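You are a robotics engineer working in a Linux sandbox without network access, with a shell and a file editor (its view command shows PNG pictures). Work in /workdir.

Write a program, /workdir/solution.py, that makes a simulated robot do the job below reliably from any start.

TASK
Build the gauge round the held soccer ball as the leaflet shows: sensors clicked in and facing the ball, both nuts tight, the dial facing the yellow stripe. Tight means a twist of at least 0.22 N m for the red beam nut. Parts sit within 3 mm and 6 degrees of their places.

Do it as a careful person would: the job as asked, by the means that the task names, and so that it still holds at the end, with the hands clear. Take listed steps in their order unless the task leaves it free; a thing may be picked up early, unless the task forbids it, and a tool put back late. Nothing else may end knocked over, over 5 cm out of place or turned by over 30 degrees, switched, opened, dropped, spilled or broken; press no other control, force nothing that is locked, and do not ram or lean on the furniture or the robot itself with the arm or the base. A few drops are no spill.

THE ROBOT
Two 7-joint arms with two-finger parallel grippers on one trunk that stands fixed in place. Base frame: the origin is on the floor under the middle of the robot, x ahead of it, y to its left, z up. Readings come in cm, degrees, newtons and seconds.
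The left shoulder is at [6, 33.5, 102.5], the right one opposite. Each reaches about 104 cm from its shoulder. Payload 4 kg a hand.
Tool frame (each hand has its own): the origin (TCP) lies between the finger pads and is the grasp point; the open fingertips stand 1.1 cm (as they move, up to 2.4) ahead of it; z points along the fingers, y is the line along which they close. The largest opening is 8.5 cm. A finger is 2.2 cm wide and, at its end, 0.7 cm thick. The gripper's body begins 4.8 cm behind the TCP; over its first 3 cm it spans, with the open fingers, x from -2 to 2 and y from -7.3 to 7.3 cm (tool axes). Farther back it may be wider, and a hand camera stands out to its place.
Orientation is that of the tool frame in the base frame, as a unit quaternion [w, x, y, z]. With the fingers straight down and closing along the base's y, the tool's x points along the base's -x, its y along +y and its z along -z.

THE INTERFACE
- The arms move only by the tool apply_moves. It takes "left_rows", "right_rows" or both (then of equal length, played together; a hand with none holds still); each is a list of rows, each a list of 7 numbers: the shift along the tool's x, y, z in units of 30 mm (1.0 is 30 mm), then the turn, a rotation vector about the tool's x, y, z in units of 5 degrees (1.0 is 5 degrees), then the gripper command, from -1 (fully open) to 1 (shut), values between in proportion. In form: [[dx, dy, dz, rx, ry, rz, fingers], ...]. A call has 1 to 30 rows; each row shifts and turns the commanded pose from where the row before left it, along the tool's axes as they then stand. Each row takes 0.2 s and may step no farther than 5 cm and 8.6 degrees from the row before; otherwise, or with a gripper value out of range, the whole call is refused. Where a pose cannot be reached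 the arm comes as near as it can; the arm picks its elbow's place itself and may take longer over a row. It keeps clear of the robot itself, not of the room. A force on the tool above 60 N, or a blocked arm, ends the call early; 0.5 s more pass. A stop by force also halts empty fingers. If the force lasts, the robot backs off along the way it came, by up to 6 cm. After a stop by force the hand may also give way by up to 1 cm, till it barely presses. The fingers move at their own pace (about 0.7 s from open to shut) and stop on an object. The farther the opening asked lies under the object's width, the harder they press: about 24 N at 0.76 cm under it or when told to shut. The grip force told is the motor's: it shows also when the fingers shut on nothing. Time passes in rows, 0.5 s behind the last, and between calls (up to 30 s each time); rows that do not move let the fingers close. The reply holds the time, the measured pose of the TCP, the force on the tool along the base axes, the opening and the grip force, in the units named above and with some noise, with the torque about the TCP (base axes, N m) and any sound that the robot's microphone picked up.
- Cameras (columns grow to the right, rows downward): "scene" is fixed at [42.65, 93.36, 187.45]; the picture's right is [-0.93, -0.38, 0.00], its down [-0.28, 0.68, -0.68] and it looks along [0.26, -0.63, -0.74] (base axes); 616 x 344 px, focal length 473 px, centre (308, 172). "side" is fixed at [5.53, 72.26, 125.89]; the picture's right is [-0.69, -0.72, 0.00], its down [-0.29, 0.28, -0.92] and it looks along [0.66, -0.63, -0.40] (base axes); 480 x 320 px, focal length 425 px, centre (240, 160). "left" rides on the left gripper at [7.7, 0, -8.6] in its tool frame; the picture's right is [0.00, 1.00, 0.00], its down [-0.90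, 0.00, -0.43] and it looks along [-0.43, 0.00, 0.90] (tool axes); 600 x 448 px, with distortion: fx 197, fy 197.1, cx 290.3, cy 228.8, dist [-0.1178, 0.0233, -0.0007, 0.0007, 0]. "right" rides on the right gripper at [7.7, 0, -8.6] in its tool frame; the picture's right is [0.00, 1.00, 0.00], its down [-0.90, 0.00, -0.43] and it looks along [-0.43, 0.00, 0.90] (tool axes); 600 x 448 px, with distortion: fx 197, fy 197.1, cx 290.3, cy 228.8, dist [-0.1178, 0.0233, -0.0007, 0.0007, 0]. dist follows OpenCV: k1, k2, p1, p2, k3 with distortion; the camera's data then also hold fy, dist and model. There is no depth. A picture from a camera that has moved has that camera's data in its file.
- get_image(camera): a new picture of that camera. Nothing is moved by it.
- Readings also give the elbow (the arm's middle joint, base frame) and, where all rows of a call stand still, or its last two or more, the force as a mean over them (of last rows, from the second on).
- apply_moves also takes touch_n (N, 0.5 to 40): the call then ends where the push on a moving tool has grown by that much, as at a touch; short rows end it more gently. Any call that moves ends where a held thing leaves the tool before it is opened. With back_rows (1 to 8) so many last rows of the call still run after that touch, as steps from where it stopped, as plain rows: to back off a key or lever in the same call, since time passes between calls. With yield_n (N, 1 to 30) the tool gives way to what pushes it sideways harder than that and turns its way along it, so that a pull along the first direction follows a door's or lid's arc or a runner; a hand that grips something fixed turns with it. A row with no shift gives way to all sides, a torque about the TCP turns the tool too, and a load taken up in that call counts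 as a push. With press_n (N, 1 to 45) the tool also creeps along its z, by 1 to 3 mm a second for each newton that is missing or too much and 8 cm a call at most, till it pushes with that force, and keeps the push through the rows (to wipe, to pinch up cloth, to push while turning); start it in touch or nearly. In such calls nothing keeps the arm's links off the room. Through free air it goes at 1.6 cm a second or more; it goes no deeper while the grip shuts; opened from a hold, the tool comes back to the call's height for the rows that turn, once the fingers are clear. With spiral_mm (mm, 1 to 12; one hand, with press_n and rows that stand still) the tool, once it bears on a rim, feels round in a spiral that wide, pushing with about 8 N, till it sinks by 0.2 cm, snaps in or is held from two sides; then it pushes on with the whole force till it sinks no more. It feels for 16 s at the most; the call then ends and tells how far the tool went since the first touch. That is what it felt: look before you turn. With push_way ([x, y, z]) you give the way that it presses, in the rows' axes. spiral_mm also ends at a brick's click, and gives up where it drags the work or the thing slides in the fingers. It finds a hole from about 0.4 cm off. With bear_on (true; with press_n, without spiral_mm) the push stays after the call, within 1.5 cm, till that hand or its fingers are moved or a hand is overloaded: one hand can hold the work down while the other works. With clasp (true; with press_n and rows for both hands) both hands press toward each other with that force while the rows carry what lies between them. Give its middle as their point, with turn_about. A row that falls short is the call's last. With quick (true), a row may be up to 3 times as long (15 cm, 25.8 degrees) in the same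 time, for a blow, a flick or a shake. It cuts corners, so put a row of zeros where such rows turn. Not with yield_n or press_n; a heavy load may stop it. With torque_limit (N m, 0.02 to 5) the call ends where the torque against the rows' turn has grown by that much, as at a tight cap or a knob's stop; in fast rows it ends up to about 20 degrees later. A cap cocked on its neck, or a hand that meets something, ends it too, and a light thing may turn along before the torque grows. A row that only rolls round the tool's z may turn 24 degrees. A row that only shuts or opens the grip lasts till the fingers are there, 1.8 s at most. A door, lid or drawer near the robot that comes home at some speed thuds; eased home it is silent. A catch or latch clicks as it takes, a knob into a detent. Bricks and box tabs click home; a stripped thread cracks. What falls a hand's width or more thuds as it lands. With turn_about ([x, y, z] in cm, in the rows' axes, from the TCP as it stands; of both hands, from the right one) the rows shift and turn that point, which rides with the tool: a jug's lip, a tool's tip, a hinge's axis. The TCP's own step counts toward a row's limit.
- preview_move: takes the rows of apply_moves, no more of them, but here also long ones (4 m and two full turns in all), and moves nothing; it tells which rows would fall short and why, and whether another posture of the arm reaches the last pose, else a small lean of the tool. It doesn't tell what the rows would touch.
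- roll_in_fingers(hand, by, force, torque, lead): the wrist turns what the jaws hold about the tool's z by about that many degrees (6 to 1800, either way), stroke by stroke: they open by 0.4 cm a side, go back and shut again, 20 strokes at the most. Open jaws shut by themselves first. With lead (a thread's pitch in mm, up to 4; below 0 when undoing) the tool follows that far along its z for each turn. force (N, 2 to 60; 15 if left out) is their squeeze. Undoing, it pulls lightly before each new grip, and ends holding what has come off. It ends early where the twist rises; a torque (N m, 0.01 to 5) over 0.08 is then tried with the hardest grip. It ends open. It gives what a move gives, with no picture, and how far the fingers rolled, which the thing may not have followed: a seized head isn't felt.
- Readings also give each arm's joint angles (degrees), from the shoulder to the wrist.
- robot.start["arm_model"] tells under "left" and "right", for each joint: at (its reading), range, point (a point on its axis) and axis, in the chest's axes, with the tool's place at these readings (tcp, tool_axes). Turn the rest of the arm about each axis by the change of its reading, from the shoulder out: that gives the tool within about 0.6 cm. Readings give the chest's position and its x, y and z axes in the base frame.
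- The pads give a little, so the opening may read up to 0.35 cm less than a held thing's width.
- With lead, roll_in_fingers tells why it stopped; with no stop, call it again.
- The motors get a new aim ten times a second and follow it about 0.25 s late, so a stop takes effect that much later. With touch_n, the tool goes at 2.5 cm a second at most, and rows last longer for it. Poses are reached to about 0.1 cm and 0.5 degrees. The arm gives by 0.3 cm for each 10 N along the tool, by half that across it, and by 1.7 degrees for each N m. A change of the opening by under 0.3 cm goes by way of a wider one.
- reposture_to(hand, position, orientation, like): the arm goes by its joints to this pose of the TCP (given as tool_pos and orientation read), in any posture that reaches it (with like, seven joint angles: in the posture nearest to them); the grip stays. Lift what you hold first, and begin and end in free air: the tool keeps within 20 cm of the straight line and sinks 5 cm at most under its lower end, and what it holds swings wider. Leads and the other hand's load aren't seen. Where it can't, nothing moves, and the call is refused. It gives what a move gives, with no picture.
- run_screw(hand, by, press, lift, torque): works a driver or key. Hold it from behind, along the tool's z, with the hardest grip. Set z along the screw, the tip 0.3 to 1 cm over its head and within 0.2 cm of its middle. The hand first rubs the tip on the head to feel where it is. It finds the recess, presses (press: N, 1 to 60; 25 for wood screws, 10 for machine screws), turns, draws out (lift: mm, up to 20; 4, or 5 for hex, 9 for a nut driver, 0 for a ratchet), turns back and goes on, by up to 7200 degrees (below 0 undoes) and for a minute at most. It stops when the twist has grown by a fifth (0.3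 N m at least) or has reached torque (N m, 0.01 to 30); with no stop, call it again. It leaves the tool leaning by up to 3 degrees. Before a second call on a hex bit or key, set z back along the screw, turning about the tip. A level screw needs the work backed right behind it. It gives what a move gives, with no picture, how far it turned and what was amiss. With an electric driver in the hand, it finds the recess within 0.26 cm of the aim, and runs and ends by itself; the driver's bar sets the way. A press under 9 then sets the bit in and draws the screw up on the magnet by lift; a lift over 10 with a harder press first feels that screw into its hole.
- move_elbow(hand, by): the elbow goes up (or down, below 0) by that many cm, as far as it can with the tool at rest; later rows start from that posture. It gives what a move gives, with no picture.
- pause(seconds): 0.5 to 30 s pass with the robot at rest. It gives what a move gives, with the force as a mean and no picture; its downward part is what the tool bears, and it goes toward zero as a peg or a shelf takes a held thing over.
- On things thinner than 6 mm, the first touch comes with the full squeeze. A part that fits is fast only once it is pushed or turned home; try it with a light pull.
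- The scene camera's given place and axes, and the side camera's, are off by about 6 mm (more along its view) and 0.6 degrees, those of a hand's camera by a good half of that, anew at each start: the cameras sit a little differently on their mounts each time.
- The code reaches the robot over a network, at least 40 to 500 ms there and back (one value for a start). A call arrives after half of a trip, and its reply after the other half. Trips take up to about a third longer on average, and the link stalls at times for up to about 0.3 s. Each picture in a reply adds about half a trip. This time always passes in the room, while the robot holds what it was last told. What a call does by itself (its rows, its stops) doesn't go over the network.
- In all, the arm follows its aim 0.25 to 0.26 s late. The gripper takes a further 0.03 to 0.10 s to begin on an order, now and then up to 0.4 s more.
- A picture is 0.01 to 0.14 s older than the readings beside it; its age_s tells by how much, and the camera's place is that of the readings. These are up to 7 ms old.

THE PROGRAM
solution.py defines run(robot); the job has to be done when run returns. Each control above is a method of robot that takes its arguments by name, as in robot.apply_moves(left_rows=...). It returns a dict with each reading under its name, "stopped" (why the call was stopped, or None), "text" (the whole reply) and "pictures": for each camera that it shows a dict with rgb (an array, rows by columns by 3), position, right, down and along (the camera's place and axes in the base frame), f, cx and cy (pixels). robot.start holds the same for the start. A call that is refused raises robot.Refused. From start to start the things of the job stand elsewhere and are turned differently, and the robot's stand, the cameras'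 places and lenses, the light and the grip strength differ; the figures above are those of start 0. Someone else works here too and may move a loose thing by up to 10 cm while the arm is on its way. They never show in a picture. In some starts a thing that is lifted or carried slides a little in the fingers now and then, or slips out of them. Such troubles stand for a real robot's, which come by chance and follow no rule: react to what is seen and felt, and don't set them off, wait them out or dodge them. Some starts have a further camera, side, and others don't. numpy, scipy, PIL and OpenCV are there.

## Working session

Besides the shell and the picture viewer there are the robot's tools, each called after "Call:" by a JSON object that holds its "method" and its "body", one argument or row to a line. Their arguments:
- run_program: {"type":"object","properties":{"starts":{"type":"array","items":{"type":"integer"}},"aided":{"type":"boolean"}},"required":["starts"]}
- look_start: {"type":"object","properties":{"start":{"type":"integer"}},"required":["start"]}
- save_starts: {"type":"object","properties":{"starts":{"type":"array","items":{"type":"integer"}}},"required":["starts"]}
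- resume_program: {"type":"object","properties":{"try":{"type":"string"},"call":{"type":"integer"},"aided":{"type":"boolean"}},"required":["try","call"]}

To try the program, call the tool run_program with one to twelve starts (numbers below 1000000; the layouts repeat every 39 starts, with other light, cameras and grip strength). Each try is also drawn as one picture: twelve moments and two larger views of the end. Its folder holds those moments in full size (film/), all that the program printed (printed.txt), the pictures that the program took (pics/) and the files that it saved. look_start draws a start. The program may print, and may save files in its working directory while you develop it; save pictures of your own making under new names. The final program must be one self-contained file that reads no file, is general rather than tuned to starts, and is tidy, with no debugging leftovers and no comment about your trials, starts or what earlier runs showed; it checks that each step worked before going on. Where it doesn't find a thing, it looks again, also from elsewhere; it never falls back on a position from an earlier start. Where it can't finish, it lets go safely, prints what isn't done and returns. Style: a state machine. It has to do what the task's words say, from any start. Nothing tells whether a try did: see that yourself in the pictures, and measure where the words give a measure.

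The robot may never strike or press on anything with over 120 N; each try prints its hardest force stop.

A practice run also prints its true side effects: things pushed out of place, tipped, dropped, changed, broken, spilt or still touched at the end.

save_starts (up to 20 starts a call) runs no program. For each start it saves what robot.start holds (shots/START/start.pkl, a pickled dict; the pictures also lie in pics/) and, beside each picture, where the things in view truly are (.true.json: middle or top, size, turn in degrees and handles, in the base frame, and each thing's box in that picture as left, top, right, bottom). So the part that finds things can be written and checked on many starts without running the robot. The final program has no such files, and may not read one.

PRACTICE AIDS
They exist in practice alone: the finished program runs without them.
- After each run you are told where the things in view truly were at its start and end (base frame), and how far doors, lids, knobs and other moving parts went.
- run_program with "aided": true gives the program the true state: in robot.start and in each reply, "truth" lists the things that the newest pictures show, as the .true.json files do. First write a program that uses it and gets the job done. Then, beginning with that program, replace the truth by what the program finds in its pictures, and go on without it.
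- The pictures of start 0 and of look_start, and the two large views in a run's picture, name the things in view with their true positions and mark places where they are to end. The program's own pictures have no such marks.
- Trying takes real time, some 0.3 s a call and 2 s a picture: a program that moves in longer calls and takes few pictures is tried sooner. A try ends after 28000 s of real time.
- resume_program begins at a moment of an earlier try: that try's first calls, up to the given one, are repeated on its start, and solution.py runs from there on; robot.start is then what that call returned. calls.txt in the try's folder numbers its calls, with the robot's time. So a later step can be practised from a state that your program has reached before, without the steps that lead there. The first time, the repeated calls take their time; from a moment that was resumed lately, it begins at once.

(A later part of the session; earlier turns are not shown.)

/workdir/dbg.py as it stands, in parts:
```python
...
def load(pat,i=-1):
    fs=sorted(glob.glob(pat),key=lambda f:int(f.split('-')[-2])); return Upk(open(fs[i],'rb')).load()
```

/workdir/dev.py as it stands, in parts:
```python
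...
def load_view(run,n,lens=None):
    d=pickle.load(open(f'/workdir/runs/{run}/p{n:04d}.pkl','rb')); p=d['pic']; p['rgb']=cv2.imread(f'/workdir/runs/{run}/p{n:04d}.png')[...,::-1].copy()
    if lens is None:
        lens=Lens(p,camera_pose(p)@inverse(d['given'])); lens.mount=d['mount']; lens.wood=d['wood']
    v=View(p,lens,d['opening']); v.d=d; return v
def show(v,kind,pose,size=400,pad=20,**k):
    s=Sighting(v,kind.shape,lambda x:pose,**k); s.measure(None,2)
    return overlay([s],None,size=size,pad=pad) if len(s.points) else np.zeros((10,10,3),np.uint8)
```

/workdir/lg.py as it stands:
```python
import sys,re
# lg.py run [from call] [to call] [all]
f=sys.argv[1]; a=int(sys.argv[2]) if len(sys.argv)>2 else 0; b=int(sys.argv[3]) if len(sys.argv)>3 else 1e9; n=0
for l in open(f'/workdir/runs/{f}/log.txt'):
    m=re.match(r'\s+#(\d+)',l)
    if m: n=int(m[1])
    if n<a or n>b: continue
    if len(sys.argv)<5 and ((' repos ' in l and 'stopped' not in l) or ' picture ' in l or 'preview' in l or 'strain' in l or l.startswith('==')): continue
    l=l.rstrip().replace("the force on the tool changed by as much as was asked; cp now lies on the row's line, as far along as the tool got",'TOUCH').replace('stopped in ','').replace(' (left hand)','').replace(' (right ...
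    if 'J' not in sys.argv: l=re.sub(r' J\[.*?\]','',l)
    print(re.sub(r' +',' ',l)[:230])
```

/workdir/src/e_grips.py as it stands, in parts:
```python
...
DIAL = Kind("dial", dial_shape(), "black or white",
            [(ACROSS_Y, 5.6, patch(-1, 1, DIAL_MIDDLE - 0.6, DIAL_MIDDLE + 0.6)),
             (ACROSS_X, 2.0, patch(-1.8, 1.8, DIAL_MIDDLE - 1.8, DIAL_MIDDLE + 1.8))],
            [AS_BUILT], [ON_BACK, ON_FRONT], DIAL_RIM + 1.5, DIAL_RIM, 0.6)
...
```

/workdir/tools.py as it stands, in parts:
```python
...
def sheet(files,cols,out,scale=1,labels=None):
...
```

Call:
{"method": "run_program", "body": {
  "starts": [8,9,10,11,12,13,14,15],
  "aided": true
}}

```text
start 8: the program ran to its end; ended at 1446 s after 612 calls; force stops 0; side effects: gauged ball was pushed out of place; picture: runs/020_start8/film.png
truly, at the start (base frame, cm): profile post middle [70.3, 17.5, 75.5], turned -93.0 degrees; square spacer middle [79.5, -36.4, 77.0], turned -124.0 degrees; sensor carrier middle [67.3, -38.1, 75.3], turned -86.0 degrees; profile post middle [68.0, 24.6, 75.5], turned -85.0 degrees; square spacer middle [82.7, -47.0, 77.0], turned -121.0 degrees; sensor carrier middle [68.6, -54.6, 75.3], turned -125.0 degrees; gauge beam middle [74.3, 33.4, 74.8], turned -8.0 degrees; gauge bush middle [62.2, -0.2, 75.2], turned -107.0 degrees; dial gauge middle [56.2, -48.7, 80.4], turned -100.0 degrees; distance sensor middle [58.3, -36.8, 79.3], turned -100.0 degrees; red beam nut middle [61.7, 10.0, 74.9], turned -85.0 degrees; distance sensor middle [57.3, -42.2, 79.3], turned -100.0 degrees; red beam nut middle [58.3, -28.8, 74.9], turned -90.0 degrees; soccer ball middle [71.8, -9.8, 90.1], turned 150.0 degrees; gauge block middle [57.2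, -42.7, 76.1], turned -100.0 degrees
truly, at the end (base frame, cm): profile post middle [71.8, -27.3, 90.5], turned -91.0 degrees; square spacer middle [71.8, -27.4, 83.2], turned 179.0 degrees; sensor carrier middle [71.8, 5.9, 87.5], turned -90.0 degrees; profile post middle [71.8, 7.7, 90.5], turned -90.0 degrees; square spacer middle [71.8, 7.7, 83.2], turned -90.0 degrees; sensor carrier middle [71.8, -25.5, 87.5], turned 89.0 degrees; gauge beam middle [71.8, -9.8, 103.8], turned -90.0 degrees; gauge bush middle [71.8, -9.7, 104.4], turned -106.0 degrees; dial gauge middle [71.8, -9.8, 107.0], turned -91.0 degrees; distance sensor middle [71.8, -22.9, 89.8], turned 90.0 degrees; red beam nut middle [71.8, 7.7, 105.5], turned -104.0 degrees; distance sensor middle [71.8, 3.3, 89.8], turned -90.0 degrees; red beam nut middle [71.8, -27.3, 105.5], turned -10.0 degrees; gauge block middle [57.2, -42.7, 76.1], turned -100.0 degrees
right spacer: the right arm finds no way to its next place
The gauge is built.

start 9: the program ran to its end; ended at 1355 s after 590 calls; force stops 0; side effects: none; picture: runs/020_start9/film.png
truly, at the start (base frame, cm): profile post middle [78.7, 17.4, 75.5], turned -89.0 degrees; square spacer middle [86.0, -35.6, 77.0], turned -118.0 degrees; sensor carrier middle [65.8, -38.1, 75.3], turned -86.0 degrees; profile post middle [69.4, 24.2, 75.5], turned -86.0 degrees; square spacer middle [75.9, -43.1, 77.0], turned -56.0 degrees; sensor carrier middle [69.2, -55.8, 75.3], turned -86.0 degrees; gauge beam middle [75.0, 35.1, 74.8], turned -9.0 degrees; gauge bush middle [59.6, 0.6, 75.2], turned -86.0 degrees; dial gauge middle [56.4, -49.9, 80.4], turned -99.0 degrees; distance sensor middle [58.2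, -38.0, 79.3], turned -99.0 degrees; red beam nut middle [55.0, 10.3, 74.9], turned -73.0 degrees; distance sensor middle [57.4, -43.4, 79.3], turned -99.0 degrees; red beam nut middle [55.5, -30.4, 74.9], turned -94.0 degrees; soccer ball middle [71.8, -9.8, 90.1], turned 150.0 degrees; gauge block middle [57.3, -43.9, 76.1], turned -99.0 degrees
truly, at the end (base frame, cm): profile post middle [71.8, 7.7, 90.5], turned -91.0 degrees; square spacer middle [71.8, 7.7, 83.2], turned 180.0 degrees; sensor carrier middle [71.8, 5.9, 87.5], turned -91.0 degrees; profile post middle [71.8, -27.3, 90.5], turned -91.0 degrees; square spacer middle [71.8, -27.4, 83.2], turned -90.0 degrees; sensor carrier middle [71.8, -25.5, 87.5], turned 89.0 degrees; gauge beam middle [71.8, -9.8, 103.8], turned -90.0 degrees; gauge bush middle [71.7, -9.8, 104.4], turned -91.0 degrees; dial gauge middle [71.7, -9.7, 107.0], turned -90.0 degrees; distance sensor middle [71.8, -22.9, 89.8], turned 92.0 degrees; red beam nut middle [71.8, 7.7, 105.5], turned -103.0 degrees; distance sensor middle [71.8, 3.3, 89.8], turned -92.0 degrees; red beam nut middle [71.8, -27.3, 105.5], turned -180.0 degrees; gauge block middle [57.3, -43.9, 76.1], turned -99.0 degrees
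left post: stopped in row 9 (left hand): the held thing left the tool; the commanded pose is now the measured one
left post: stopped in row 13 (left hand): the held thing left the tool; the commanded pose is now the measured one
left spacer: the right arm finds no way to its next place
left spacer: the right arm finds no way to its next place
left carrier: the right arm finds no way to its next place
The gauge is built.

start 10: the program ran to its end; ended at 651 s after 304 calls; force stops 0; side effects: none; picture: runs/020_start10/film.png
truly, at the start (base frame, cm): profile post middle [76.6, 17.9, 75.5], turned -84.0 degrees; square spacer middle [80.7, -36.6, 77.0], turned -100.0 degrees; sensor carrier middle [66.2, -39.0, 75.3], turned -63.0 degrees; profile post middle [76.7, 25.4, 75.5], turned -90.0 degrees; square spacer middle [82.9, -44.1, 77.0], turned -94.0 degrees; sensor carrier middle [74.6, -55.6, 75.3], turned -71.0 degrees; gauge beam middle [76.3, 36.3, 74.8], turned 14.0 degrees; gauge bush middle [57.5, -4.2, 75.2], turned -64.0 degrees; dial gauge middle [57.4, -54.9, 80.4], turned -84.0 degrees; distance sensor middle [56.0, -42.9, 79.3], turned -84.0 degrees; red beam nut middle [59.7, 11.1, 74.9], turned -117.0 degrees; distance sensor middle [56.6, -48.3, 79.3], turned -84.0 degrees; red beam nut middle [55.6, -30.3, 74.9], turned -84.0 degrees; soccer ball middle [71.8, -9.8, 90.1], turned 150.0 degrees; gauge block middle [56.7, -48.8, 76.1], turned -84.0 degrees
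truly, at the end (base frame, cm): profile post middle [71.8, -27.3, 90.5], turned -91.0 degrees; square spacer middle [71.8, 7.6, 83.2], turned -90.0 degrees; sensor carrier middle [71.8, -25.5, 87.5], turned 89.0 degrees; profile post middle [71.8, 7.7, 90.5], turned -90.0 degrees; square spacer middle [71.8, -27.4, 83.2], turned -90.0 degrees; sensor carrier middle [71.8, 5.9, 87.5], turned -90.0 degrees; gauge beam middle [76.3, 36.3, 74.8], turned 14.0 degrees; gauge bush middle [57.5, -4.2, 75.2], turned -64.0 degrees; dial gauge middle [57.4, -54.9, 80.4], turned -84.0 degrees; distance sensor middle [71.9, -23.0, 89.8], turned -90.0 degrees; red beam nut middle [59.7, 11.1, 74.9], turned -117.0 degrees; distance sensor middle [56.6, -48.3, 79.3], turned -84.0 degrees; red beam nut middle [55.6, -30.3, 74.9], turned -84.0 degrees; gauge block middle [56.7, -48.8, 76.1], turned -84.0 degrees
right sensor: it does not click
right sensor: it does not click
right sensor: there is no way to take it to its place
right sensor: there is no way to take it to its place
right sensor: there is no way to take it to its place
right sensor: there is no way to take it to its place
right sensor: there is no way to take it to its place
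right sensor: there is no way to take it to its place
right sensor: there is no way to take it to its place
Not done: right sensor, left sensor, beam, right nut, left nut, bush, dial

start 11: the program ran to its end; ended at 1387 s after 532 calls; force stops 0; side effects: none; picture: runs/020_start11/film.png
truly, at the start (base frame, cm): profile post middle [76.0, 15.6, 75.5], turned -91.0 degrees; square spacer middle [83.0, -40.6, 77.0], turned -78.0 degrees; sensor carrier middle [67.2, -38.4, 75.3], turned -84.0 degrees; profile post middle [70.8, 23.4, 75.5], turned -93.0 degrees; square spacer middle [75.4, -37.3, 77.0], turned -72.0 degrees; sensor carrier middle [67.8, -53.3, 75.3], turned -81.0 degrees; gauge beam middle [72.5, 34.5, 74.8], turned 2.0 degrees; gauge bush middle [62.2, -0.8, 75.2], turned -76.0 degrees; dial gauge middle [57.3, -53.7, 80.4], turned -92.0 degrees; distance sensor middle [57.6, -41.6, 79.3], turned -92.0 degrees; red beam nut middle [57.0, 11.0, 74.9], turned -107.0 degrees; distance sensor middle [57.5, -47.1, 79.3], turned -92.0 degrees; red beam nut middle [57.0, -30.4, 74.9], turned -74.0 degrees; soccer ball middle [71.8, -9.8, 90.1], turned 150.0 degrees
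truly, at the end (base frame, cm): profile post middle [71.8, 7.7, 90.5], turned -91.0 degrees; square spacer middle [71.8, 7.7, 83.2], turned -91.0 degrees; sensor carrier middle [71.8, 5.9, 87.5], turned -91.0 degrees; profile post middle [71.8, -27.3, 90.5], turned -90.0 degrees; square spacer middle [71.8, -27.4, 83.2], turned -90.0 degrees; sensor carrier middle [71.8, -25.5, 87.5], turned 90.0 degrees; gauge beam middle [71.8, -9.7, 103.8], turned -90.0 degrees; gauge bush middle [71.8, -9.8, 104.4], turned -71.0 degrees; dial gauge middle [57.3, -53.7, 80.4], turned -92.0 degrees; distance sensor middle [71.8, -22.9, 89.8], turned 90.0 degrees; red beam nut middle [71.8, 7.7, 105.5], turned -128.0 degrees; distance sensor middle [71.7, 3.3, 89.8], turned -91.0 degrees; red beam nut middle [71.8, -27.3, 105.5], turned -92.0 degrees; gauge block middle [57.5, -47.6, 76.1], turned -92.0 degrees
bush: it does not sit as it should
bush: there is no way to take it to its place
bush: there is no way to take it to its place
bush: there is no way to take it to its place
bush: there is no way to take it to its place
bush: there is no way to take it to its place
bush: there is no way to take it to its place
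bush: there is no way to take it to its place
bush: there is no way to take it to its place
Not done: bush, dial

start 12: the program ran to its end; ended at 1236 s after 529 calls; force stops 0; side effects: none; picture: runs/020_start12/film.png
truly, at the start (base frame, cm): profile post middle [73.8, 19.2, 75.5], turned -92.0 degrees; square spacer middle [83.2, -38.5, 77.0], turned -65.0 degrees; sensor carrier middle [68.0, -38.3, 75.3], turned -86.0 degrees; profile post middle [79.8, 27.2, 75.5], turned -98.0 degrees; square spacer middle [75.1, -43.3, 77.0], turned -96.0 degrees; sensor carrier middle [73.6, -54.0, 75.3], turned -90.0 degrees; gauge beam middle [77.4, 35.3, 74.8], turned -2.0 degrees; gauge bush middle [55.2, 4.3, 75.2], turned -85.0 degrees; dial gauge middle [58.0, -51.0, 80.4], turned -88.0 degrees; distance sensor middle [57.6, -38.9, 79.3], turned -88.0 degrees; red beam nut middle [61.9, 10.4, 74.9], turned -107.0 degrees; distance sensor middle [57.8, -44.4, 79.3], turned -88.0 degrees; red beam nut middle [58.9, -30.6, 74.9], turned -80.0 degrees; soccer ball middle [71.8, -9.8, 90.1], turned 150.0 degrees; gauge block middle [57.8, -44.9, 76.1], turned -88.0 degrees
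truly, at the end (base frame, cm): profile post middle [71.8, -27.3, 90.5], turned -90.0 degrees; square spacer middle [71.8, 7.7, 83.2], turned -90.0 degrees; sensor carrier middle [71.8, 5.9, 87.5], turned -90.0 degrees; profile post middle [71.8, 7.7, 90.5], turned -90.0 degrees; square spacer middle [71.8, -27.4, 83.2], turned -90.0 degrees; sensor carrier middle [71.8, -25.5, 87.5], turned 90.0 degrees; gauge beam middle [71.8, -9.8, 103.8], turned -90.0 degrees; gauge bush middle [71.8, -9.7, 104.4], turned -88.0 degrees; dial gauge middle [71.8, -9.8, 107.0], turned -90.0 degrees; distance sensor middle [71.8, -22.9, 89.8], turned 90.0 degrees; red beam nut middle [71.8, 7.7, 105.5], turned -122.0 degrees; distance sensor middle [71.8, 3.3, 89.8], turned -92.0 degrees; red beam nut middle [71.8, -27.3, 105.5], turned -125.0 degrees; gauge block middle [57.8, -44.9, 76.1], turned -89.0 degrees
right post: the fingers met something on their way to it
The gauge is built.

start 13: the program ran to its end; ended at 450 s after 181 calls; force stops 0; side effects: none; picture: runs/020_start13/film.png
truly, at the start (base frame, cm): profile post middle [68.6, 16.4, 75.5], turned -96.0 degrees; square spacer middle [82.0, -39.3, 77.0], turned -72.0 degrees; sensor carrier middle [66.5, -37.8, 75.3], turned -105.0 degrees; profile post middle [71.3, 22.8, 75.5], turned -89.0 degrees; square spacer middle [74.2, -40.2, 77.0], turned -119.0 degrees; sensor carrier middle [68.9, -54.7, 75.3], turned -105.0 degrees; gauge beam middle [77.8, 36.6, 74.8], turned -21.0 degrees; gauge bush middle [57.8, 0.1, 75.2], turned -111.0 degrees; dial gauge middle [57.2, -55.4, 80.4], turned -94.0 degrees; distance sensor middle [58.1, -43.3, 79.3], turned -94.0 degrees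; red beam nut middle [57.4, 9.7, 74.9], turned -88.0 degrees; distance sensor middle [57.7, -48.8, 79.3], turned -94.0 degrees; red beam nut middle [56.9, -33.8, 74.9], turned -73.0 degrees; soccer ball middle [71.8, -9.8, 90.1], turned 150.0 degrees; gauge block middle [57.7, -49.3, 76.1], turned -94.0 degrees
truly, at the end (base frame, cm): profile post middle [71.8, -27.3, 90.5], turned -90.0 degrees; square spacer middle [71.8, 7.6, 83.2], turned -90.0 degrees; sensor carrier middle [71.8, -25.5, 87.5], turned 90.0 degrees; profile post middle [71.8, 7.7, 90.5], turned -90.0 degrees; square spacer middle [71.8, -27.3, 83.2], turned -90.0 degrees; sensor carrier middle [76.7, -60.8, 75.3], turned -106.0 degrees; gauge beam middle [77.8, 36.6, 74.8], turned -21.0 degrees; gauge bush middle [57.8, 0.1, 75.2], turned -111.0 degrees; dial gauge middle [57.2, -55.4, 80.4], turned -94.0 degrees; distance sensor middle [58.1, -43.3, 79.3], turned -94.0 degrees; red beam nut middle [57.4, 9.7, 74.9], turned -88.0 degrees; distance sensor middle [57.7, -48.8, 79.3], turned -94.0 degrees; red beam nut middle [56.9, -33.8, 74.9], turned -73.0 degrees; gauge block middle [57.7, -49.3, 76.1], turned -94.0 degrees
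left carrier: it is not between the fingers
left carrier: there is no way to take it to its place
left carrier: there is no way to take it to its place
left carrier: there is no way to take it to its place
left carrier: there is no way to take it to its place
left carrier: there is no way to take it to its place
left carrier: there is no way to take it to its place
left carrier: there is no way to take it to its place
left carrier: there is no way to take it to its place
Not done: left carrier, right sensor, left sensor, beam, right nut, left nut, bush, dial

start 14: the program ran to its end; ended at 1311 s after 520 calls; force stops 0; side effects: none; picture: runs/020_start14/film.png
truly, at the start (base frame, cm): profile post middle [72.8, 19.5, 75.5], turned -93.0 degrees; square spacer middle [86.0, -32.2, 77.0], turned -119.0 degrees; sensor carrier middle [64.3, -39.8, 75.3], turned -94.0 degrees; profile post middle [74.2, 25.0, 75.5], turned -90.0 degrees; square spacer middle [71.4, -45.8, 77.0], turned -91.0 degrees; sensor carrier middle [70.0, -55.8, 75.3], turned -80.0 degrees; gauge beam middle [76.9, 33.2, 74.8], turned 10.0 degrees; gauge bush middle [60.2, -10.5, 75.2], turned -99.0 degrees; dial gauge middle [56.7, -54.7, 80.4], turned -87.0 degrees; distance sensor middle [56.0, -42.6, 79.3], turned -87.0 degrees; red beam nut middle [56.5, 10.8, 74.9], turned -79.0 degrees; distance sensor middle [56.3, -48.1, 79.3], turned -87.0 degrees; red beam nut middle [58.3, -32.9, 74.9], turned -82.0 degrees; soccer ball middle [71.8, -9.8, 90.1], turned 150.0 degrees; gauge block middle [56.3, -48.6, 76.1], turned -87.0 degrees
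truly, at the end (base frame, cm): profile post middle [71.8, -27.3, 90.5], turned -90.0 degrees; square spacer middle [71.8, -27.3, 83.2], turned 180.0 degrees; sensor carrier middle [71.8, -25.5, 87.5], turned 90.0 degrees; profile post middle [71.8, 7.7, 90.5], turned -90.0 degrees; square spacer middle [71.8, 7.7, 83.2], turned -90.0 degrees; sensor carrier middle [71.8, 5.9, 87.5], turned -90.0 degrees; gauge beam middle [71.8, -9.8, 103.8], turned -90.0 degrees; gauge bush middle [71.8, -9.8, 104.4], turned -103.0 degrees; dial gauge middle [103.4, -9.6, 75.0], turned -98.0 degrees; distance sensor middle [71.8, -22.9, 89.8], turned 90.0 degrees; red beam nut middle [71.8, 7.7, 105.5], turned -112.0 degrees; distance sensor middle [71.8, 3.3, 89.8], turned -92.0 degrees; red beam nut middle [71.8, -27.3, 105.5], turned -154.0 degrees; gauge block middle [56.3, -48.6, 76.1], turned -87.0 degrees
left nut: it is not between the fingers
dial: it is not to be seen where it was left
dial: there is no way to take it to its place
dial: there is no way to take it to its place
dial: there is no way to take it to its place
dial: there is no way to take it to its place
dial: there is no way to take it to its place
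dial: there is no way to take it to its place
dial: there is no way to take it to its place
dial: there is no way to take it to its place
Not done: dial

start 15: the program ran to its end; ended at 1508 s after 595 calls; force stops 0; side effects: frame dial on the floor; picture: runs/020_start15/film.png
truly, at the start (base frame, cm): profile post middle [69.7, 15.4, 75.5], turned -90.0 degrees; square spacer middle [74.6, -39.5, 77.0], turned -101.0 degrees; sensor carrier middle [67.3, -38.7, 75.3], turned -98.0 degrees; profile post middle [78.0, 23.1, 75.5], turned -97.0 degrees; square spacer middle [83.0, -48.8, 77.0], turned -113.0 degrees; sensor carrier middle [67.5, -49.5, 75.3], turned -90.0 degrees; gauge beam middle [77.0, 30.6, 74.8], turned -2.0 degrees; gauge bush middle [60.4, -5.2, 75.2], turned -87.0 degrees; dial gauge middle [58.3, -54.4, 80.4], turned -95.0 degrees; distance sensor middle [59.5, -42.3, 79.3], turned -95.0 degrees; red beam nut middle [60.8, 10.2, 74.9], turned -94.0 degrees; distance sensor middle [58.9, -47.8, 79.3], turned -95.0 degrees; red beam nut middle [57.1, -30.1, 74.9], turned -78.0 degrees; soccer ball middle [71.8, -9.8, 90.1], turned 150.0 degrees; gauge block middle [58.9, -48.3, 76.1], turned -95.0 degrees
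truly, at the end (base frame, cm): profile post middle [71.8, -27.3, 90.5], turned -91.0 degrees; square spacer middle [71.8, -27.3, 83.2], turned 0.0 degrees; sensor carrier middle [71.8, 5.9, 87.5], turned -91.0 degrees; profile post middle [71.8, 7.7, 90.5], turned -91.0 degrees; square spacer middle [71.8, 7.7, 83.2], turned -90.0 degrees; sensor carrier middle [71.8, -25.5, 87.5], turned 89.0 degrees; gauge beam middle [71.7, -9.8, 103.8], turned -90.0 degrees; gauge bush middle [71.8, -9.8, 104.4], turned -56.0 degrees; dial gauge middle [-21.2, -61.0, 1.0], turned 40.0 degrees; distance sensor middle [71.8, -23.0, 89.8], turned 90.0 degrees; red beam nut middle [71.8, 7.7, 105.5], turned -42.0 degrees; distance sensor middle [71.7, 3.3, 89.8], turned -91.0 degrees; red beam nut middle [71.8, -27.3, 105.5], turned -125.0 degrees; gauge block middle [60.4, -39.1, 76.1], turned -85.0 degrees
left carrier: it is not between the fingers
dial: something has been moved
dial: it has left the fingers
dial: there is no way to take it to its place
dial: there is no way to take it to its place
dial: there is no way to take it to its place
dial: there is no way to take it to its place
dial: there is no way to take it to its place
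dial: there is no way to take it to its place
dial: there is no way to take it to its place
Not done: dial
```

```bash
cd /workdir; python3 lg.py 020_start14 | grep -n "" | sed -n '/plan True.*110\.[0-9]\] yaw/,+32p' | cut -c1-210 | head -50
```

```text
(no output)
```

```bash
cd /workdir && python3 lg.py 020_start15 | awk '/^plan/{n++} {a[NR]=$0} /has been moved/&&!s{s=NR} END{for(i=s-7;i<s+75;i++)print a[i]}' | grep -v "^ found" | cut -c1-210 | head -60
```

```text
 #533 t1369.0 r apply1 p[ 70.55 -9.75 106.79] F[-0.26 -0.1 -0.12] T[0.02 0.03 0.0] w4.38/0.1
 #534 t1370.7 r apply4 p[ 63.51 -9.8 110.75] F[-0.7 0.3 0.3] T[0.0 0.02 -0.01] w4.38/0.0
 match inspect [-0.08 0.03 0.08][-0.3 -0.6 0. ] sup 0.86 n 48 sc 0.56 ERR [-0.19 0.1 0.09] tilt 0/1
plan True 0 right 4.05 0.00 p[ 57.8 -54.3 83.3] yaw-5 pitch30 camup 7.40 -> p[ 71.2 -9.7 109.9] yaw-0 pitch30 camup 7.40
 #536 t1375.0 r apply1 p[ 63.56 -9.78 110.72] F[0.21 0.07 -0.19] T[0.02 0.0 -0.02] w7.41/0.1
 #538 t1380.2 r apply14 p[ 53.88 -53.98 90.35] F[-0.5 0.5 1.4] T[-0.04 0.03 0.0] w7.41/0.1
 match approach [ 0.36 0.02 -0.02][ 0.1 0.1 -7.8] sup 0.56 n 45 sc 0.43 ERR [0.31 0.09 0.07] tilt 1/0
SETBACK something has been moved
 #540 t1382.2 r apply1 p[ 53.88 -53.97 90.37] F[-0.08 0.14 -0.04] T[0.01 0.0 0.0] w8.48/0.0
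 #542 t1384.0 r apply3 p[ 55.66 -45.78 94.26] F[1.1 -0.7 -0.6] T[0.0 -0.01 -0.02] w8.48/0.2
 #545 t1386.6 r apply4 p[ 63.78 -56.72 97.25] F[0.2 -0.1 -0.4] T[-0.01 0.04 0.02] w8.48/0.1
plan True 0 right 4.06 0.02 p[ 57.6 -54.3 83.3] yaw-6 pitch30 camup 7.40 -> p[ 71.2 -9.7 109.9] yaw-0 pitch30 camup 7.40
 #547 t1392.7 r apply1 p[ 63.73 -56.68 97.22] F[-0.06 -0.09 0.09] T[-0.02 0.0 0.0] w7.41/0.0
 #549 t1395.0 r apply4 p[ 53.68 -53.77 90.17] F[0.0 0.0 -0.2] T[0.0 0.01 0.03] w7.41/0.0
 match approach [0. 0.02 0. ][ 0. -0. 0.3] sup 0.76 n 61 sc 0.36 ERR [-0.17 0.1 0.06] tilt 1/0
 #551 t1400.0 r apply6 {touch_n: 6} p[ 57.69 -54.23 83.27] F[0.8 0.0 0.9] T[0.04 0.03 0.01] w7.41/0.0
 match alone [-0. -0.01 -0. ][ 0. -0. 1.] sup 0.57 n 46 sc 0.42 ERR [-0.18 0.08 0.06] tilt 1/0
 match between [-0. -0.01 0. ][ 0. -0. 0.3] sup 0.62 n 100 sc 0.45 ERR [-0.18 0.09 0.06] tilt 1/0
 #553 t1402.6 r apply1 p[ 57.64 -54.18 83.29] F[-0.26 0.22 0.17] T[-0.02 -0.03 -0.01] w5.63/35.9
 #554 t1409.1 r apply28 p[ 71.21 -9.74 115.86] F[-0.7 0.5 -1.6] T[0.01 0.08 -0.02] w0.62/34.4
SETBACK it has left the fingers
 #555 t1410.3 r apply1 p[ 71.22 -9.73 115.92] F[-0.19 0.12 -0.23] T[-0.01 0.01 0.0] w1.6/0.0 heard: thud
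 #556 t1412.0 r apply1 p[ 71.22 -9.73 115.88] F[-0.01 0.01 0.06] T[-0.01 -0.01 -0.02] w8.5/0.1 heard: thud thud
 #558 t1414.2 r apply4 p[ 59.71 -14.81 119.19] F[0.3 -0.5 0.5] T[-0.01 0.02 0.0] w8.5/0.1
 #561 t1417.0 r apply4 p[ 59.67 -27.66 117.28] F[0.3 0.1 -0.3] T[0.0 -0.04 -0.01] w8.5/0.0
 #564 t1424.4 r apply9 p[49.73 -9.73 92.24] F[0.9 0.1 0.3] T[0.0 0.0 0.03] w8.5/0.0
 #567 t1432.1 r apply7 p[ 53.66 -31.58 105.07] F[-1.1 -0.5 0.3] T[0.0 0.0 0.05] w8.5/0.1
 #570 t1438.9 r apply5 p[ 55.58 -26.73 89.3 ] F[-0.5 0.0 0.7] T[-0.02 0.01 -0.04] w8.5/0.2
 #573 t1445.9 r apply8 p[ 66.49 -37.63 91.2 ] F[0.3 0.2 0.1] T[0.02 0.01 0.0] w8.5/0.2
 #576 t1452.2 r apply5 p[ 81.65 -39.69 95.28] F[0.4 -0.1 -0.6] T[0.04 0.0 -0.02] w8.5/0.0
 #579 t1459.2 r apply8 p[ 55.62 -45.77 94.2 ] F[-0.4 -0.9 0.5] T[-0.02 -0.04 -0.01] w8.5/0.0
 #582 t1465.8 r apply7 p[ 78.72 -44.7 94.15] F[-0.5 -0.1 0.6] T[-0.01 0.03 0.02] w8.5/0.0
 #585 t1471.7 r apply6 p[ 63.62 -56.77 97.27] F[-0.6 -1.0 -0.2] T[0.01 0.0 0.0] w8.5/0.1
 #588 t1478.4 r apply8 p[ 42.07 -41.92 107.94] F[0.2 0.7 0.3] T[-0.04 0.01 -0.03] w8.5/0.0
 #589 t1479.8 l apply1 p[ 42.05 37.94 108.06] F[-0.23 -0.04 0.16] T[-0.03 0.03 0.02] w8.46/0.0
 #591 t1484.0 l apply13 p[ 59.67 -4.8 119.23] F[-0.1 0.2 -0.6] T[-0.01 0.04 0.01] w8.46/0.0
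 posture off [ 52. 45. 59. 21. -34. 103. -27.] [ 51. 44. 52. 21. -28. 102. -28.]
SETBACK there is no way to take it to its place
```

```bash
cd /workdir && python3 lg.py 020_start14 | awk '{a[NR]=$0} /not to be seen where/&&!s{s=NR} END{for(i=s-22;i<s+8;i++)print a[i]}' | cut -c1-210; grep -n "#55[3-6]" runs/020_start15/log.txt | cut -c1-300; grep -A3 "^55[3-4]\b" runs/020_start15/calls.txt | cut -c1-300 | head
```

```text
 match alone [-0.02 0.01 -0. ][0. 0. 0.2] sup 0.76 n 55 sc 0.44 ERR [-0. -0.12 0.12] tilt 1/0
 match between [-0.02 0. -0. ][ 0. -0. 0.3] sup 0.80 n 163 sc 0.56 ERR [ 0. -0.13 0.12] tilt 1/0
 #492 t1251.1 r apply1 {touch_n: 6} p[ 56.14 -54.88 83.19] F[0.3 0.1 -0.2] T[-0.02 0.01 0.04] w7.41/0.0
 #493 t1252.9 r apply1 p[ 56.14 -54.86 83.2 ] F[-0.14 0.07 1.47] T[0.02 0.01 0.0] w5.57/39.8
 #494 t1259.5 r apply28 p[ 71.53 -10.12 115.7 ] F[1.2 0.3 -0.7] T[0.01 0.03 0.02] w5.57/38.7
 match hold [-0.6 0.05 1.08][-0.2 11.7 0. ] sup 0.54 n 34 sc 0.51 ERR [ 0.76 -0.27 -0.9 ] tilt 3/11 prior [-0. -0.22 0.15]
 #496 t1261.1 r apply2 p[ 71.53 -10.13 116.99] F[0.0 -0.4 -2.0] T[0.0 0.01 -0.03] w5.57/39.5
 match hold [-0.02 0. 0.07][-0. -0.3 0. ] sup 0.51 n 32 sc 0.45 ERR [ 0.8 -0.22 -1. ] tilt 3/11 prior [ 0.79 -0.22 -0.94]
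 match hold [-0.23 0.01 0.32][0. 0.4 0. ] sup 0.56 n 37 sc 0.44 ERR [ 0.84 -0.23 -1.32] tilt 3/12 prior [ 0.79 -0.22 -0.94]
 #499 t1263.7 r apply3 p[ 71.3 -9.68 116.89] F[0.0 0.8 -1.7] T[0.01 0.01 0.01] w5.57/39.7
 match hold [-0.01 0. 0.04][-0. -0.1 0. ] sup 0.51 n 32 sc 0.40 ERR [ 0.62 -0.23 -1.05] tilt 12/0 prior [ 0.62 -0.22 -1.01]
 match hold [-0.28 0. 0.32][-0. 1.1 0. ] sup 0.52 n 34 sc 0.43 ERR [ 0.59 -0.22 -1.41] tilt 12/1 prior [ 0.62 -0.22 -1.01]
 #501 t1265.2 r apply1 p[ 71.28 -9.65 116.86] F[0.6 -0.4 -1.1] T[0.05 0.02 0.01] w5.57/39.3
 #502 t1266.1 r apply1 p[ 71.31 -9.7 116.96] F[-0.9 -0.5 -0.5] T[0.0 0.03 0.03] w5.57/39.4
 #503 t1267.0 r apply1 p[ 71.32 -9.94 116.95] F[1.2 0.6 -1.3] T[-0.02 0.03 -0.02] w5.57/39.4
 #504 t1271.6 r apply29 {touch_n: 5} p[ 71.2 -9.97 112.07] F[-1.2 0.0 -0.6] T[0.01 0.0 0.02] w5.57/39.3 row 20: TOUCH
height 1.14
 #505 t1274.0 r apply12 {touch_n: 5} p[ 71.11 -9.89 111.06] F[-1.7 1.4 -0.1] T[0.04 0.13 0.0] w5.57/39.9 row 8: TOUCH
height 0.13
 #506 t1275.3 r apply1 p[ 71.22 -9.92 111.06] F[-0.43 -0.23 -0.17] T[-0.03 -0.01 -0.01] w7.36/0.0 heard: thud
 #507 t1277.6 r apply4 p[ 67.35 -9.89 117.97] F[0.0 -0.2 -0.2] T[0.01 0.0 -0.02] w7.36/0.1
 match inspect [-0.61 -0.02 -0.01][ 0.3 0. -0. ] sup 0.53 n 42 sc 0.09 ERR [-32.17 -0.29 32. ] tilt 90/0
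SETBACK it is not to be seen where it was left
 #510 t1282.1 r apply12 p[ 42.16 -42.19 108.1 ] F[-0.2 -0.2 0.1] T[-0.01 0.0 0.0] w7.36/0.0
 #511 t1283.5 l apply1 p[ 41.84 38.03 107.9 ] F[-0.14 -0.07 -0.13] T[-0.02 0.03 0.02] w8.54/0.0
 #514 t1289.3 l apply4 p[ 59.84 -4.92 119.24] F[0.1 0.0 -0.3] T[0.02 0.03 0.01] w8.54/0.0
 #517 t1291.9 l apply4 p[ 59.63 8.11 117.34] F[-0.4 0.0 0.9] T[0.02 -0.02 -0.01] w8.54/0.0
 found dial [ 71.2 -9.5 106. ] lean 10 yaw -12 sup 0.23 n 60 sc 0.24 true [103.4 -9.6 75.0] tilt 90
 found dial [103.4 -9.9 75. ] lean 90 yaw -95 sup 0.80 n 183 sc 0.61 true [103.4 -9.6 75.0] tilt 90
 found dial [103.6 -10. 74.7] lean 93 yaw 171 sup 0.85 n 195 sc 0.62 true [103.4 -9.6 75.0] tilt 90
979:  #553 t1402.6 r apply1  p[ 57.64 -54.18  83.29] F[-0.26, 0.22, 0.17] T[-0.02, -0.03, -0.01] w5.63/35.9 J[-41, 37, -18, 112, -8, 5, 31]  
981:  #554 t1409.1 r apply28  p[ 71.21  -9.74 115.86] F[-0.7, 0.5, -1.6] T[0.01, 0.08, -0.02] w0.62/34.4 J[25, 35, 1, 45, 11, 73, -25]  
985:  #555 t1410.3 r apply1  p[ 71.22  -9.73 115.92] F[-0.19, 0.12, -0.23] T[-0.01, 0.01, 0.0] w1.6/0.0 J[26, 35, 1, 45, 12, 73, -25]  heard: thud
987:  #556 t1412.0 r apply1  p[ 71.22  -9.73 115.88] F[-0.01, 0.01, 0.06] T[-0.01, -0.01, -0.02] w8.5/0.1 J[26, 35, 1, 45, 12, 73, -25]  heard: thud, thud
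553 1402.6 s apply_moves
554 1409.1 s apply_moves
555 1410.3 s apply_moves
556 1412.0 s apply_moves
557 1412.4 s preview_move
```

```bash
cd /workdir && for s in 8 9 12; do python3 lg.py 020_start$s | tail -27 | grep -v "match a\|match b" | cut -c1-200 | sed -n '1,22p' | grep "plan\|hold\|height\|inspect\|/2[0-9]\|/3[0-9]" | head -8; echo; done
```

```text
 #587 t1399.0 l apply1 p[ 70.36 -9.72 109.49] F[0.1 -0.2 -1.0] T[-0.02 0.01 0.01] w2.57/28.1
 #588 t1402.9 l apply20 {touch_n: 5} p[ 70.31 -9.71 106.78] F[0.6 0.8 1.5] T[0.02 0.04 -0.03] w2.57/27.4 row 16: TOUCH
height 0.24
 match inspect [ 0.12 0.07 -0.29][-1.9 -1.2 0. ] sup 0.83 n 34 sc 0.52 ERR [ 0.04 -0.01 -0.31] tilt 0/2
plan True 0 right 4.01 0.06 p[ 55.6 -48.7 83.4] yaw-10 pitch30 camup 7.40 -> p[ 71.2 -9.8 109.8] yaw-0 pitch30 camup 7.40
 #601 t1424.1 r apply1 p[ 55.46 -48.58 83.36] F[0.12 -0.02 -0.03] T[0.01 0.01 -0.02] w5.61/27.3
 #602 t1430.3 r apply27 p[ 71.17 -9.85 115.84] F[0.2 -0.1 -0.7] T[0.0 -0.02 -0.04] w5.61/27.5
 match hold [-0.02 0.01 0.09][-0.1 1. 0.1] sup 0.79 n 53 sc 0.32 ERR [-0.07 0.01 -0.11] tilt 1/1 prior [-0.15 0.02 -0.03]

 #565 t1312.7 r apply1 p[ 70.92 -9.64 109.8 ] F[0.2 -0.1 -0.2] T[-0.01 0.03 0.05] w2.54/24.0
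 #566 t1313.5 r apply1 p[ 71.06 -9.71 109.76] F[0.0 0.2 -1.6] T[0.02 0.0 -0.02] w2.54/24.3
 #567 t1317.1 r apply19 {touch_n: 5} p[ 70.96 -9.53 107.12] F[0.2 -0.4 0.4] T[0.06 0.02 0.03] w2.54/23.7 row 15: TOUCH
height 0.25
 match inspect [-0.03 0.05 0.06][-0. -0.4 0. ] sup 0.81 n 39 sc 0.52 ERR [-0.01 -0.07 0.08] tilt 0/0
plan True 0 right 4.01 0.05 p[ 55.9 -50. 83.4] yaw-9 pitch30 camup 7.40 -> p[ 71.3 -9.9 109.9] yaw-0 pitch30 camup 7.40
 #578 t1334.8 r apply1 p[ 55.83 -49.97 83.31] F[-0.01 0.08 0.31] T[-0.01 0.01 0.02] w5.56/23.8
 #579 t1340.9 r apply27 p[ 71.67 -10.13 115.97] F[0.0 -0.8 -1.7] T[0.0 -0.03 -0.02] w5.56/23.7

height 0.28
 match inspect [ 0.02 -0.01 0.09][ 0.6 -0.2 -0. ] sup 0.89 n 50 sc 0.59 ERR [ 0.08 -0.12 0.09] tilt 0/1
plan True 0 right 3.92 0.00 p[ 57.5 -51.2 83.4] yaw-0 pitch30 camup 7.40 -> p[ 71.4 -9.9 109.9] yaw-0 pitch30 camup 7.40
 match hold [-0.17 0.01 0.14][-0. 0.4 0. ] sup 0.61 n 46 sc 0.25 ERR [ 0.04 -0.26 -0.14] tilt 2/0 prior [ 0.1 -0.25 0.06]
 match hold [-0.93 0.02 0.81][ 0.4 -1.6 -0.3] sup 0.56 n 40 sc 0.40 ERR [-0.39 -0.25 -1.12] tilt 2/2 prior [ 0.1 -0.25 0.06]
height 0.02
```

```bash
cd /workdir && for f in runs/01[5-9]_start*/log.txt runs/020*/log.txt; do grep -B3 -A2 -H "held thing left" $f | grep "#" | cut -c6-235 | sed 's/log.txt//; s/J\[.*\] //'; done | head -50
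```

```text
019_start1/-  #70 t157.7 l apply1 {'touch_n': 6} p[69.45 23.63 76.9 ] F[-0.4, 0.8, 0.8] T[0.01, 0.01, -0.03] w4.76/0.0  
019_start1/-  #71 t159.1 l apply1  p[69.47 23.64 76.9 ] F[-0.13, 0.55, 0.17] T[-0.01, -0.11, 0.02] w3.03/31.6  
019_start1/:  #72 t162.9 l apply29  p[68.41 14.24 86.74] F[0.2, -0.5, 0.3] T[0.09, 0.02, 0.05] w0.0/26.2 stopped in row 16 (left hand): the held thing left the tool; cp is now the measured one 
019_start3/-  #42 t80.8 l apply1 {'touch_n': 6} p[71.6  18.86 77.07] F[-0.3, 0.1, -0.4] T[0.0, 0.02, 0.0] w4.84/0.1  
019_start3/-  #43 t82.0 l apply1  p[71.61 18.87 77.07] F[0.07, -0.01, 0.01] T[0.04, 0.26, 0.0] w2.99/31.0  
019_start3/:  #44 t84.3 l apply30  p[70.1  15.65 85.87] F[-1.0, -2.5, 2.2] T[0.2, -0.07, -0.02] w0.0/24.1 stopped in row 9 (left hand): the held thing left the tool; cp is now the measured on
019_start6/-  #376 t1129.0 r apply15  p[ 71.59 -27.67 108.04] F[-0.1, 0.3, -0.4] T[-0.02, -0.01, -0.03] w5.18/0.1  
019_start6/-  #377 t1133.3 r apply16 {'torque_limit': 0.15} p[ 71.58 -27.15 108.23] F[1.5, -1.7, 0.5] T[-0.05, -0.05, 0.03] w3.28/15.4  
019_start6/-  #378 t1137.6 r apply15  p[ 71.49 -27.56 108.14] F[-0.3, 0.3, -0.7] T[-0.02, 0.01, 0.02] w5.18/0.1  
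019_start6/:  #379 t1142.2 r apply16 {'torque_limit': 0.15} p[ 72.06 -27.8  108.95] F[0.8, -0.3, 2.3] T[-0.32, -0.35, -0.12] w2.91/0.4 stopped in row 16 (right hand): the held thing left the t
019_start6/-  #380 picture right
020_start9/-  #65 t128.2 l apply1 {'touch_n': 6} p[77.23 17.14 77.23] F[-0.4, 0.3, -0.1] T[-0.01, -0.03, 0.04] w4.76/0.0  
020_start9/-  #66 t129.3 l apply1  p[77.24 17.18 77.18] F[0.22, 0.33, 0.48] T[0.06, 0.06, -0.02] w2.98/24.0  
020_start9/:  #67 t131.6 l apply27  p[75.05 15.5  84.14] F[0.5, -1.7, 1.5] T[0.14, 0.1, 0.01] w0.0/18.3 stopped in row 9 (left hand): the held thing left the tool; cp is now the measured one 
020_start9/-  #81 t157.1 l apply2 {'touch_n': 6} p[77.41 16.46 76.99] F[-0.5, 0.1, -0.5] T[-0.03, 0.03, 0.02] w4.85/0.0  
020_start9/-  #82 t158.3 l apply1  p[77.43 16.49 77.02] F[0.05, 0.4, 0.2] T[0.02, 0.08, -0.01] w3.01/23.5  
020_start9/:  #83 t161.4 l apply27  p[76.43 15.64 86.38] F[0.7, 0.0, 0.7] T[0.02, 0.06, 0.02] w0.0/17.7 stopped in row 13 (left hand): the held thing left the tool; cp is now the measured one 
```

```bash
cd /workdir && ls runs/020_start12/m05* | tail -5; python3 - <<'EOF'
from dev import *
ims=[];labs=[]
for run,n in (('020_start14',491),('020_start14',495),('020_start15',552),('020_start15',539)):
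    v=load_view(run,n); m=pickle.load(open(f'runs/{run}/m{n:04d}.pkl','rb'))
    ims.append(show(v,DIAL,m['prior'],size=620,pad=45)); labs.append(run+str(n))
sheet(ims,2,'/tmp/a.png',labels=labs)
EOF
```

```text
runs/020_start12/m0510.pkl
runs/020_start12/m0514.pkl
runs/020_start12/m0516.pkl
runs/020_start12/m0520.pkl
runs/020_start12/m0527.pkl
```

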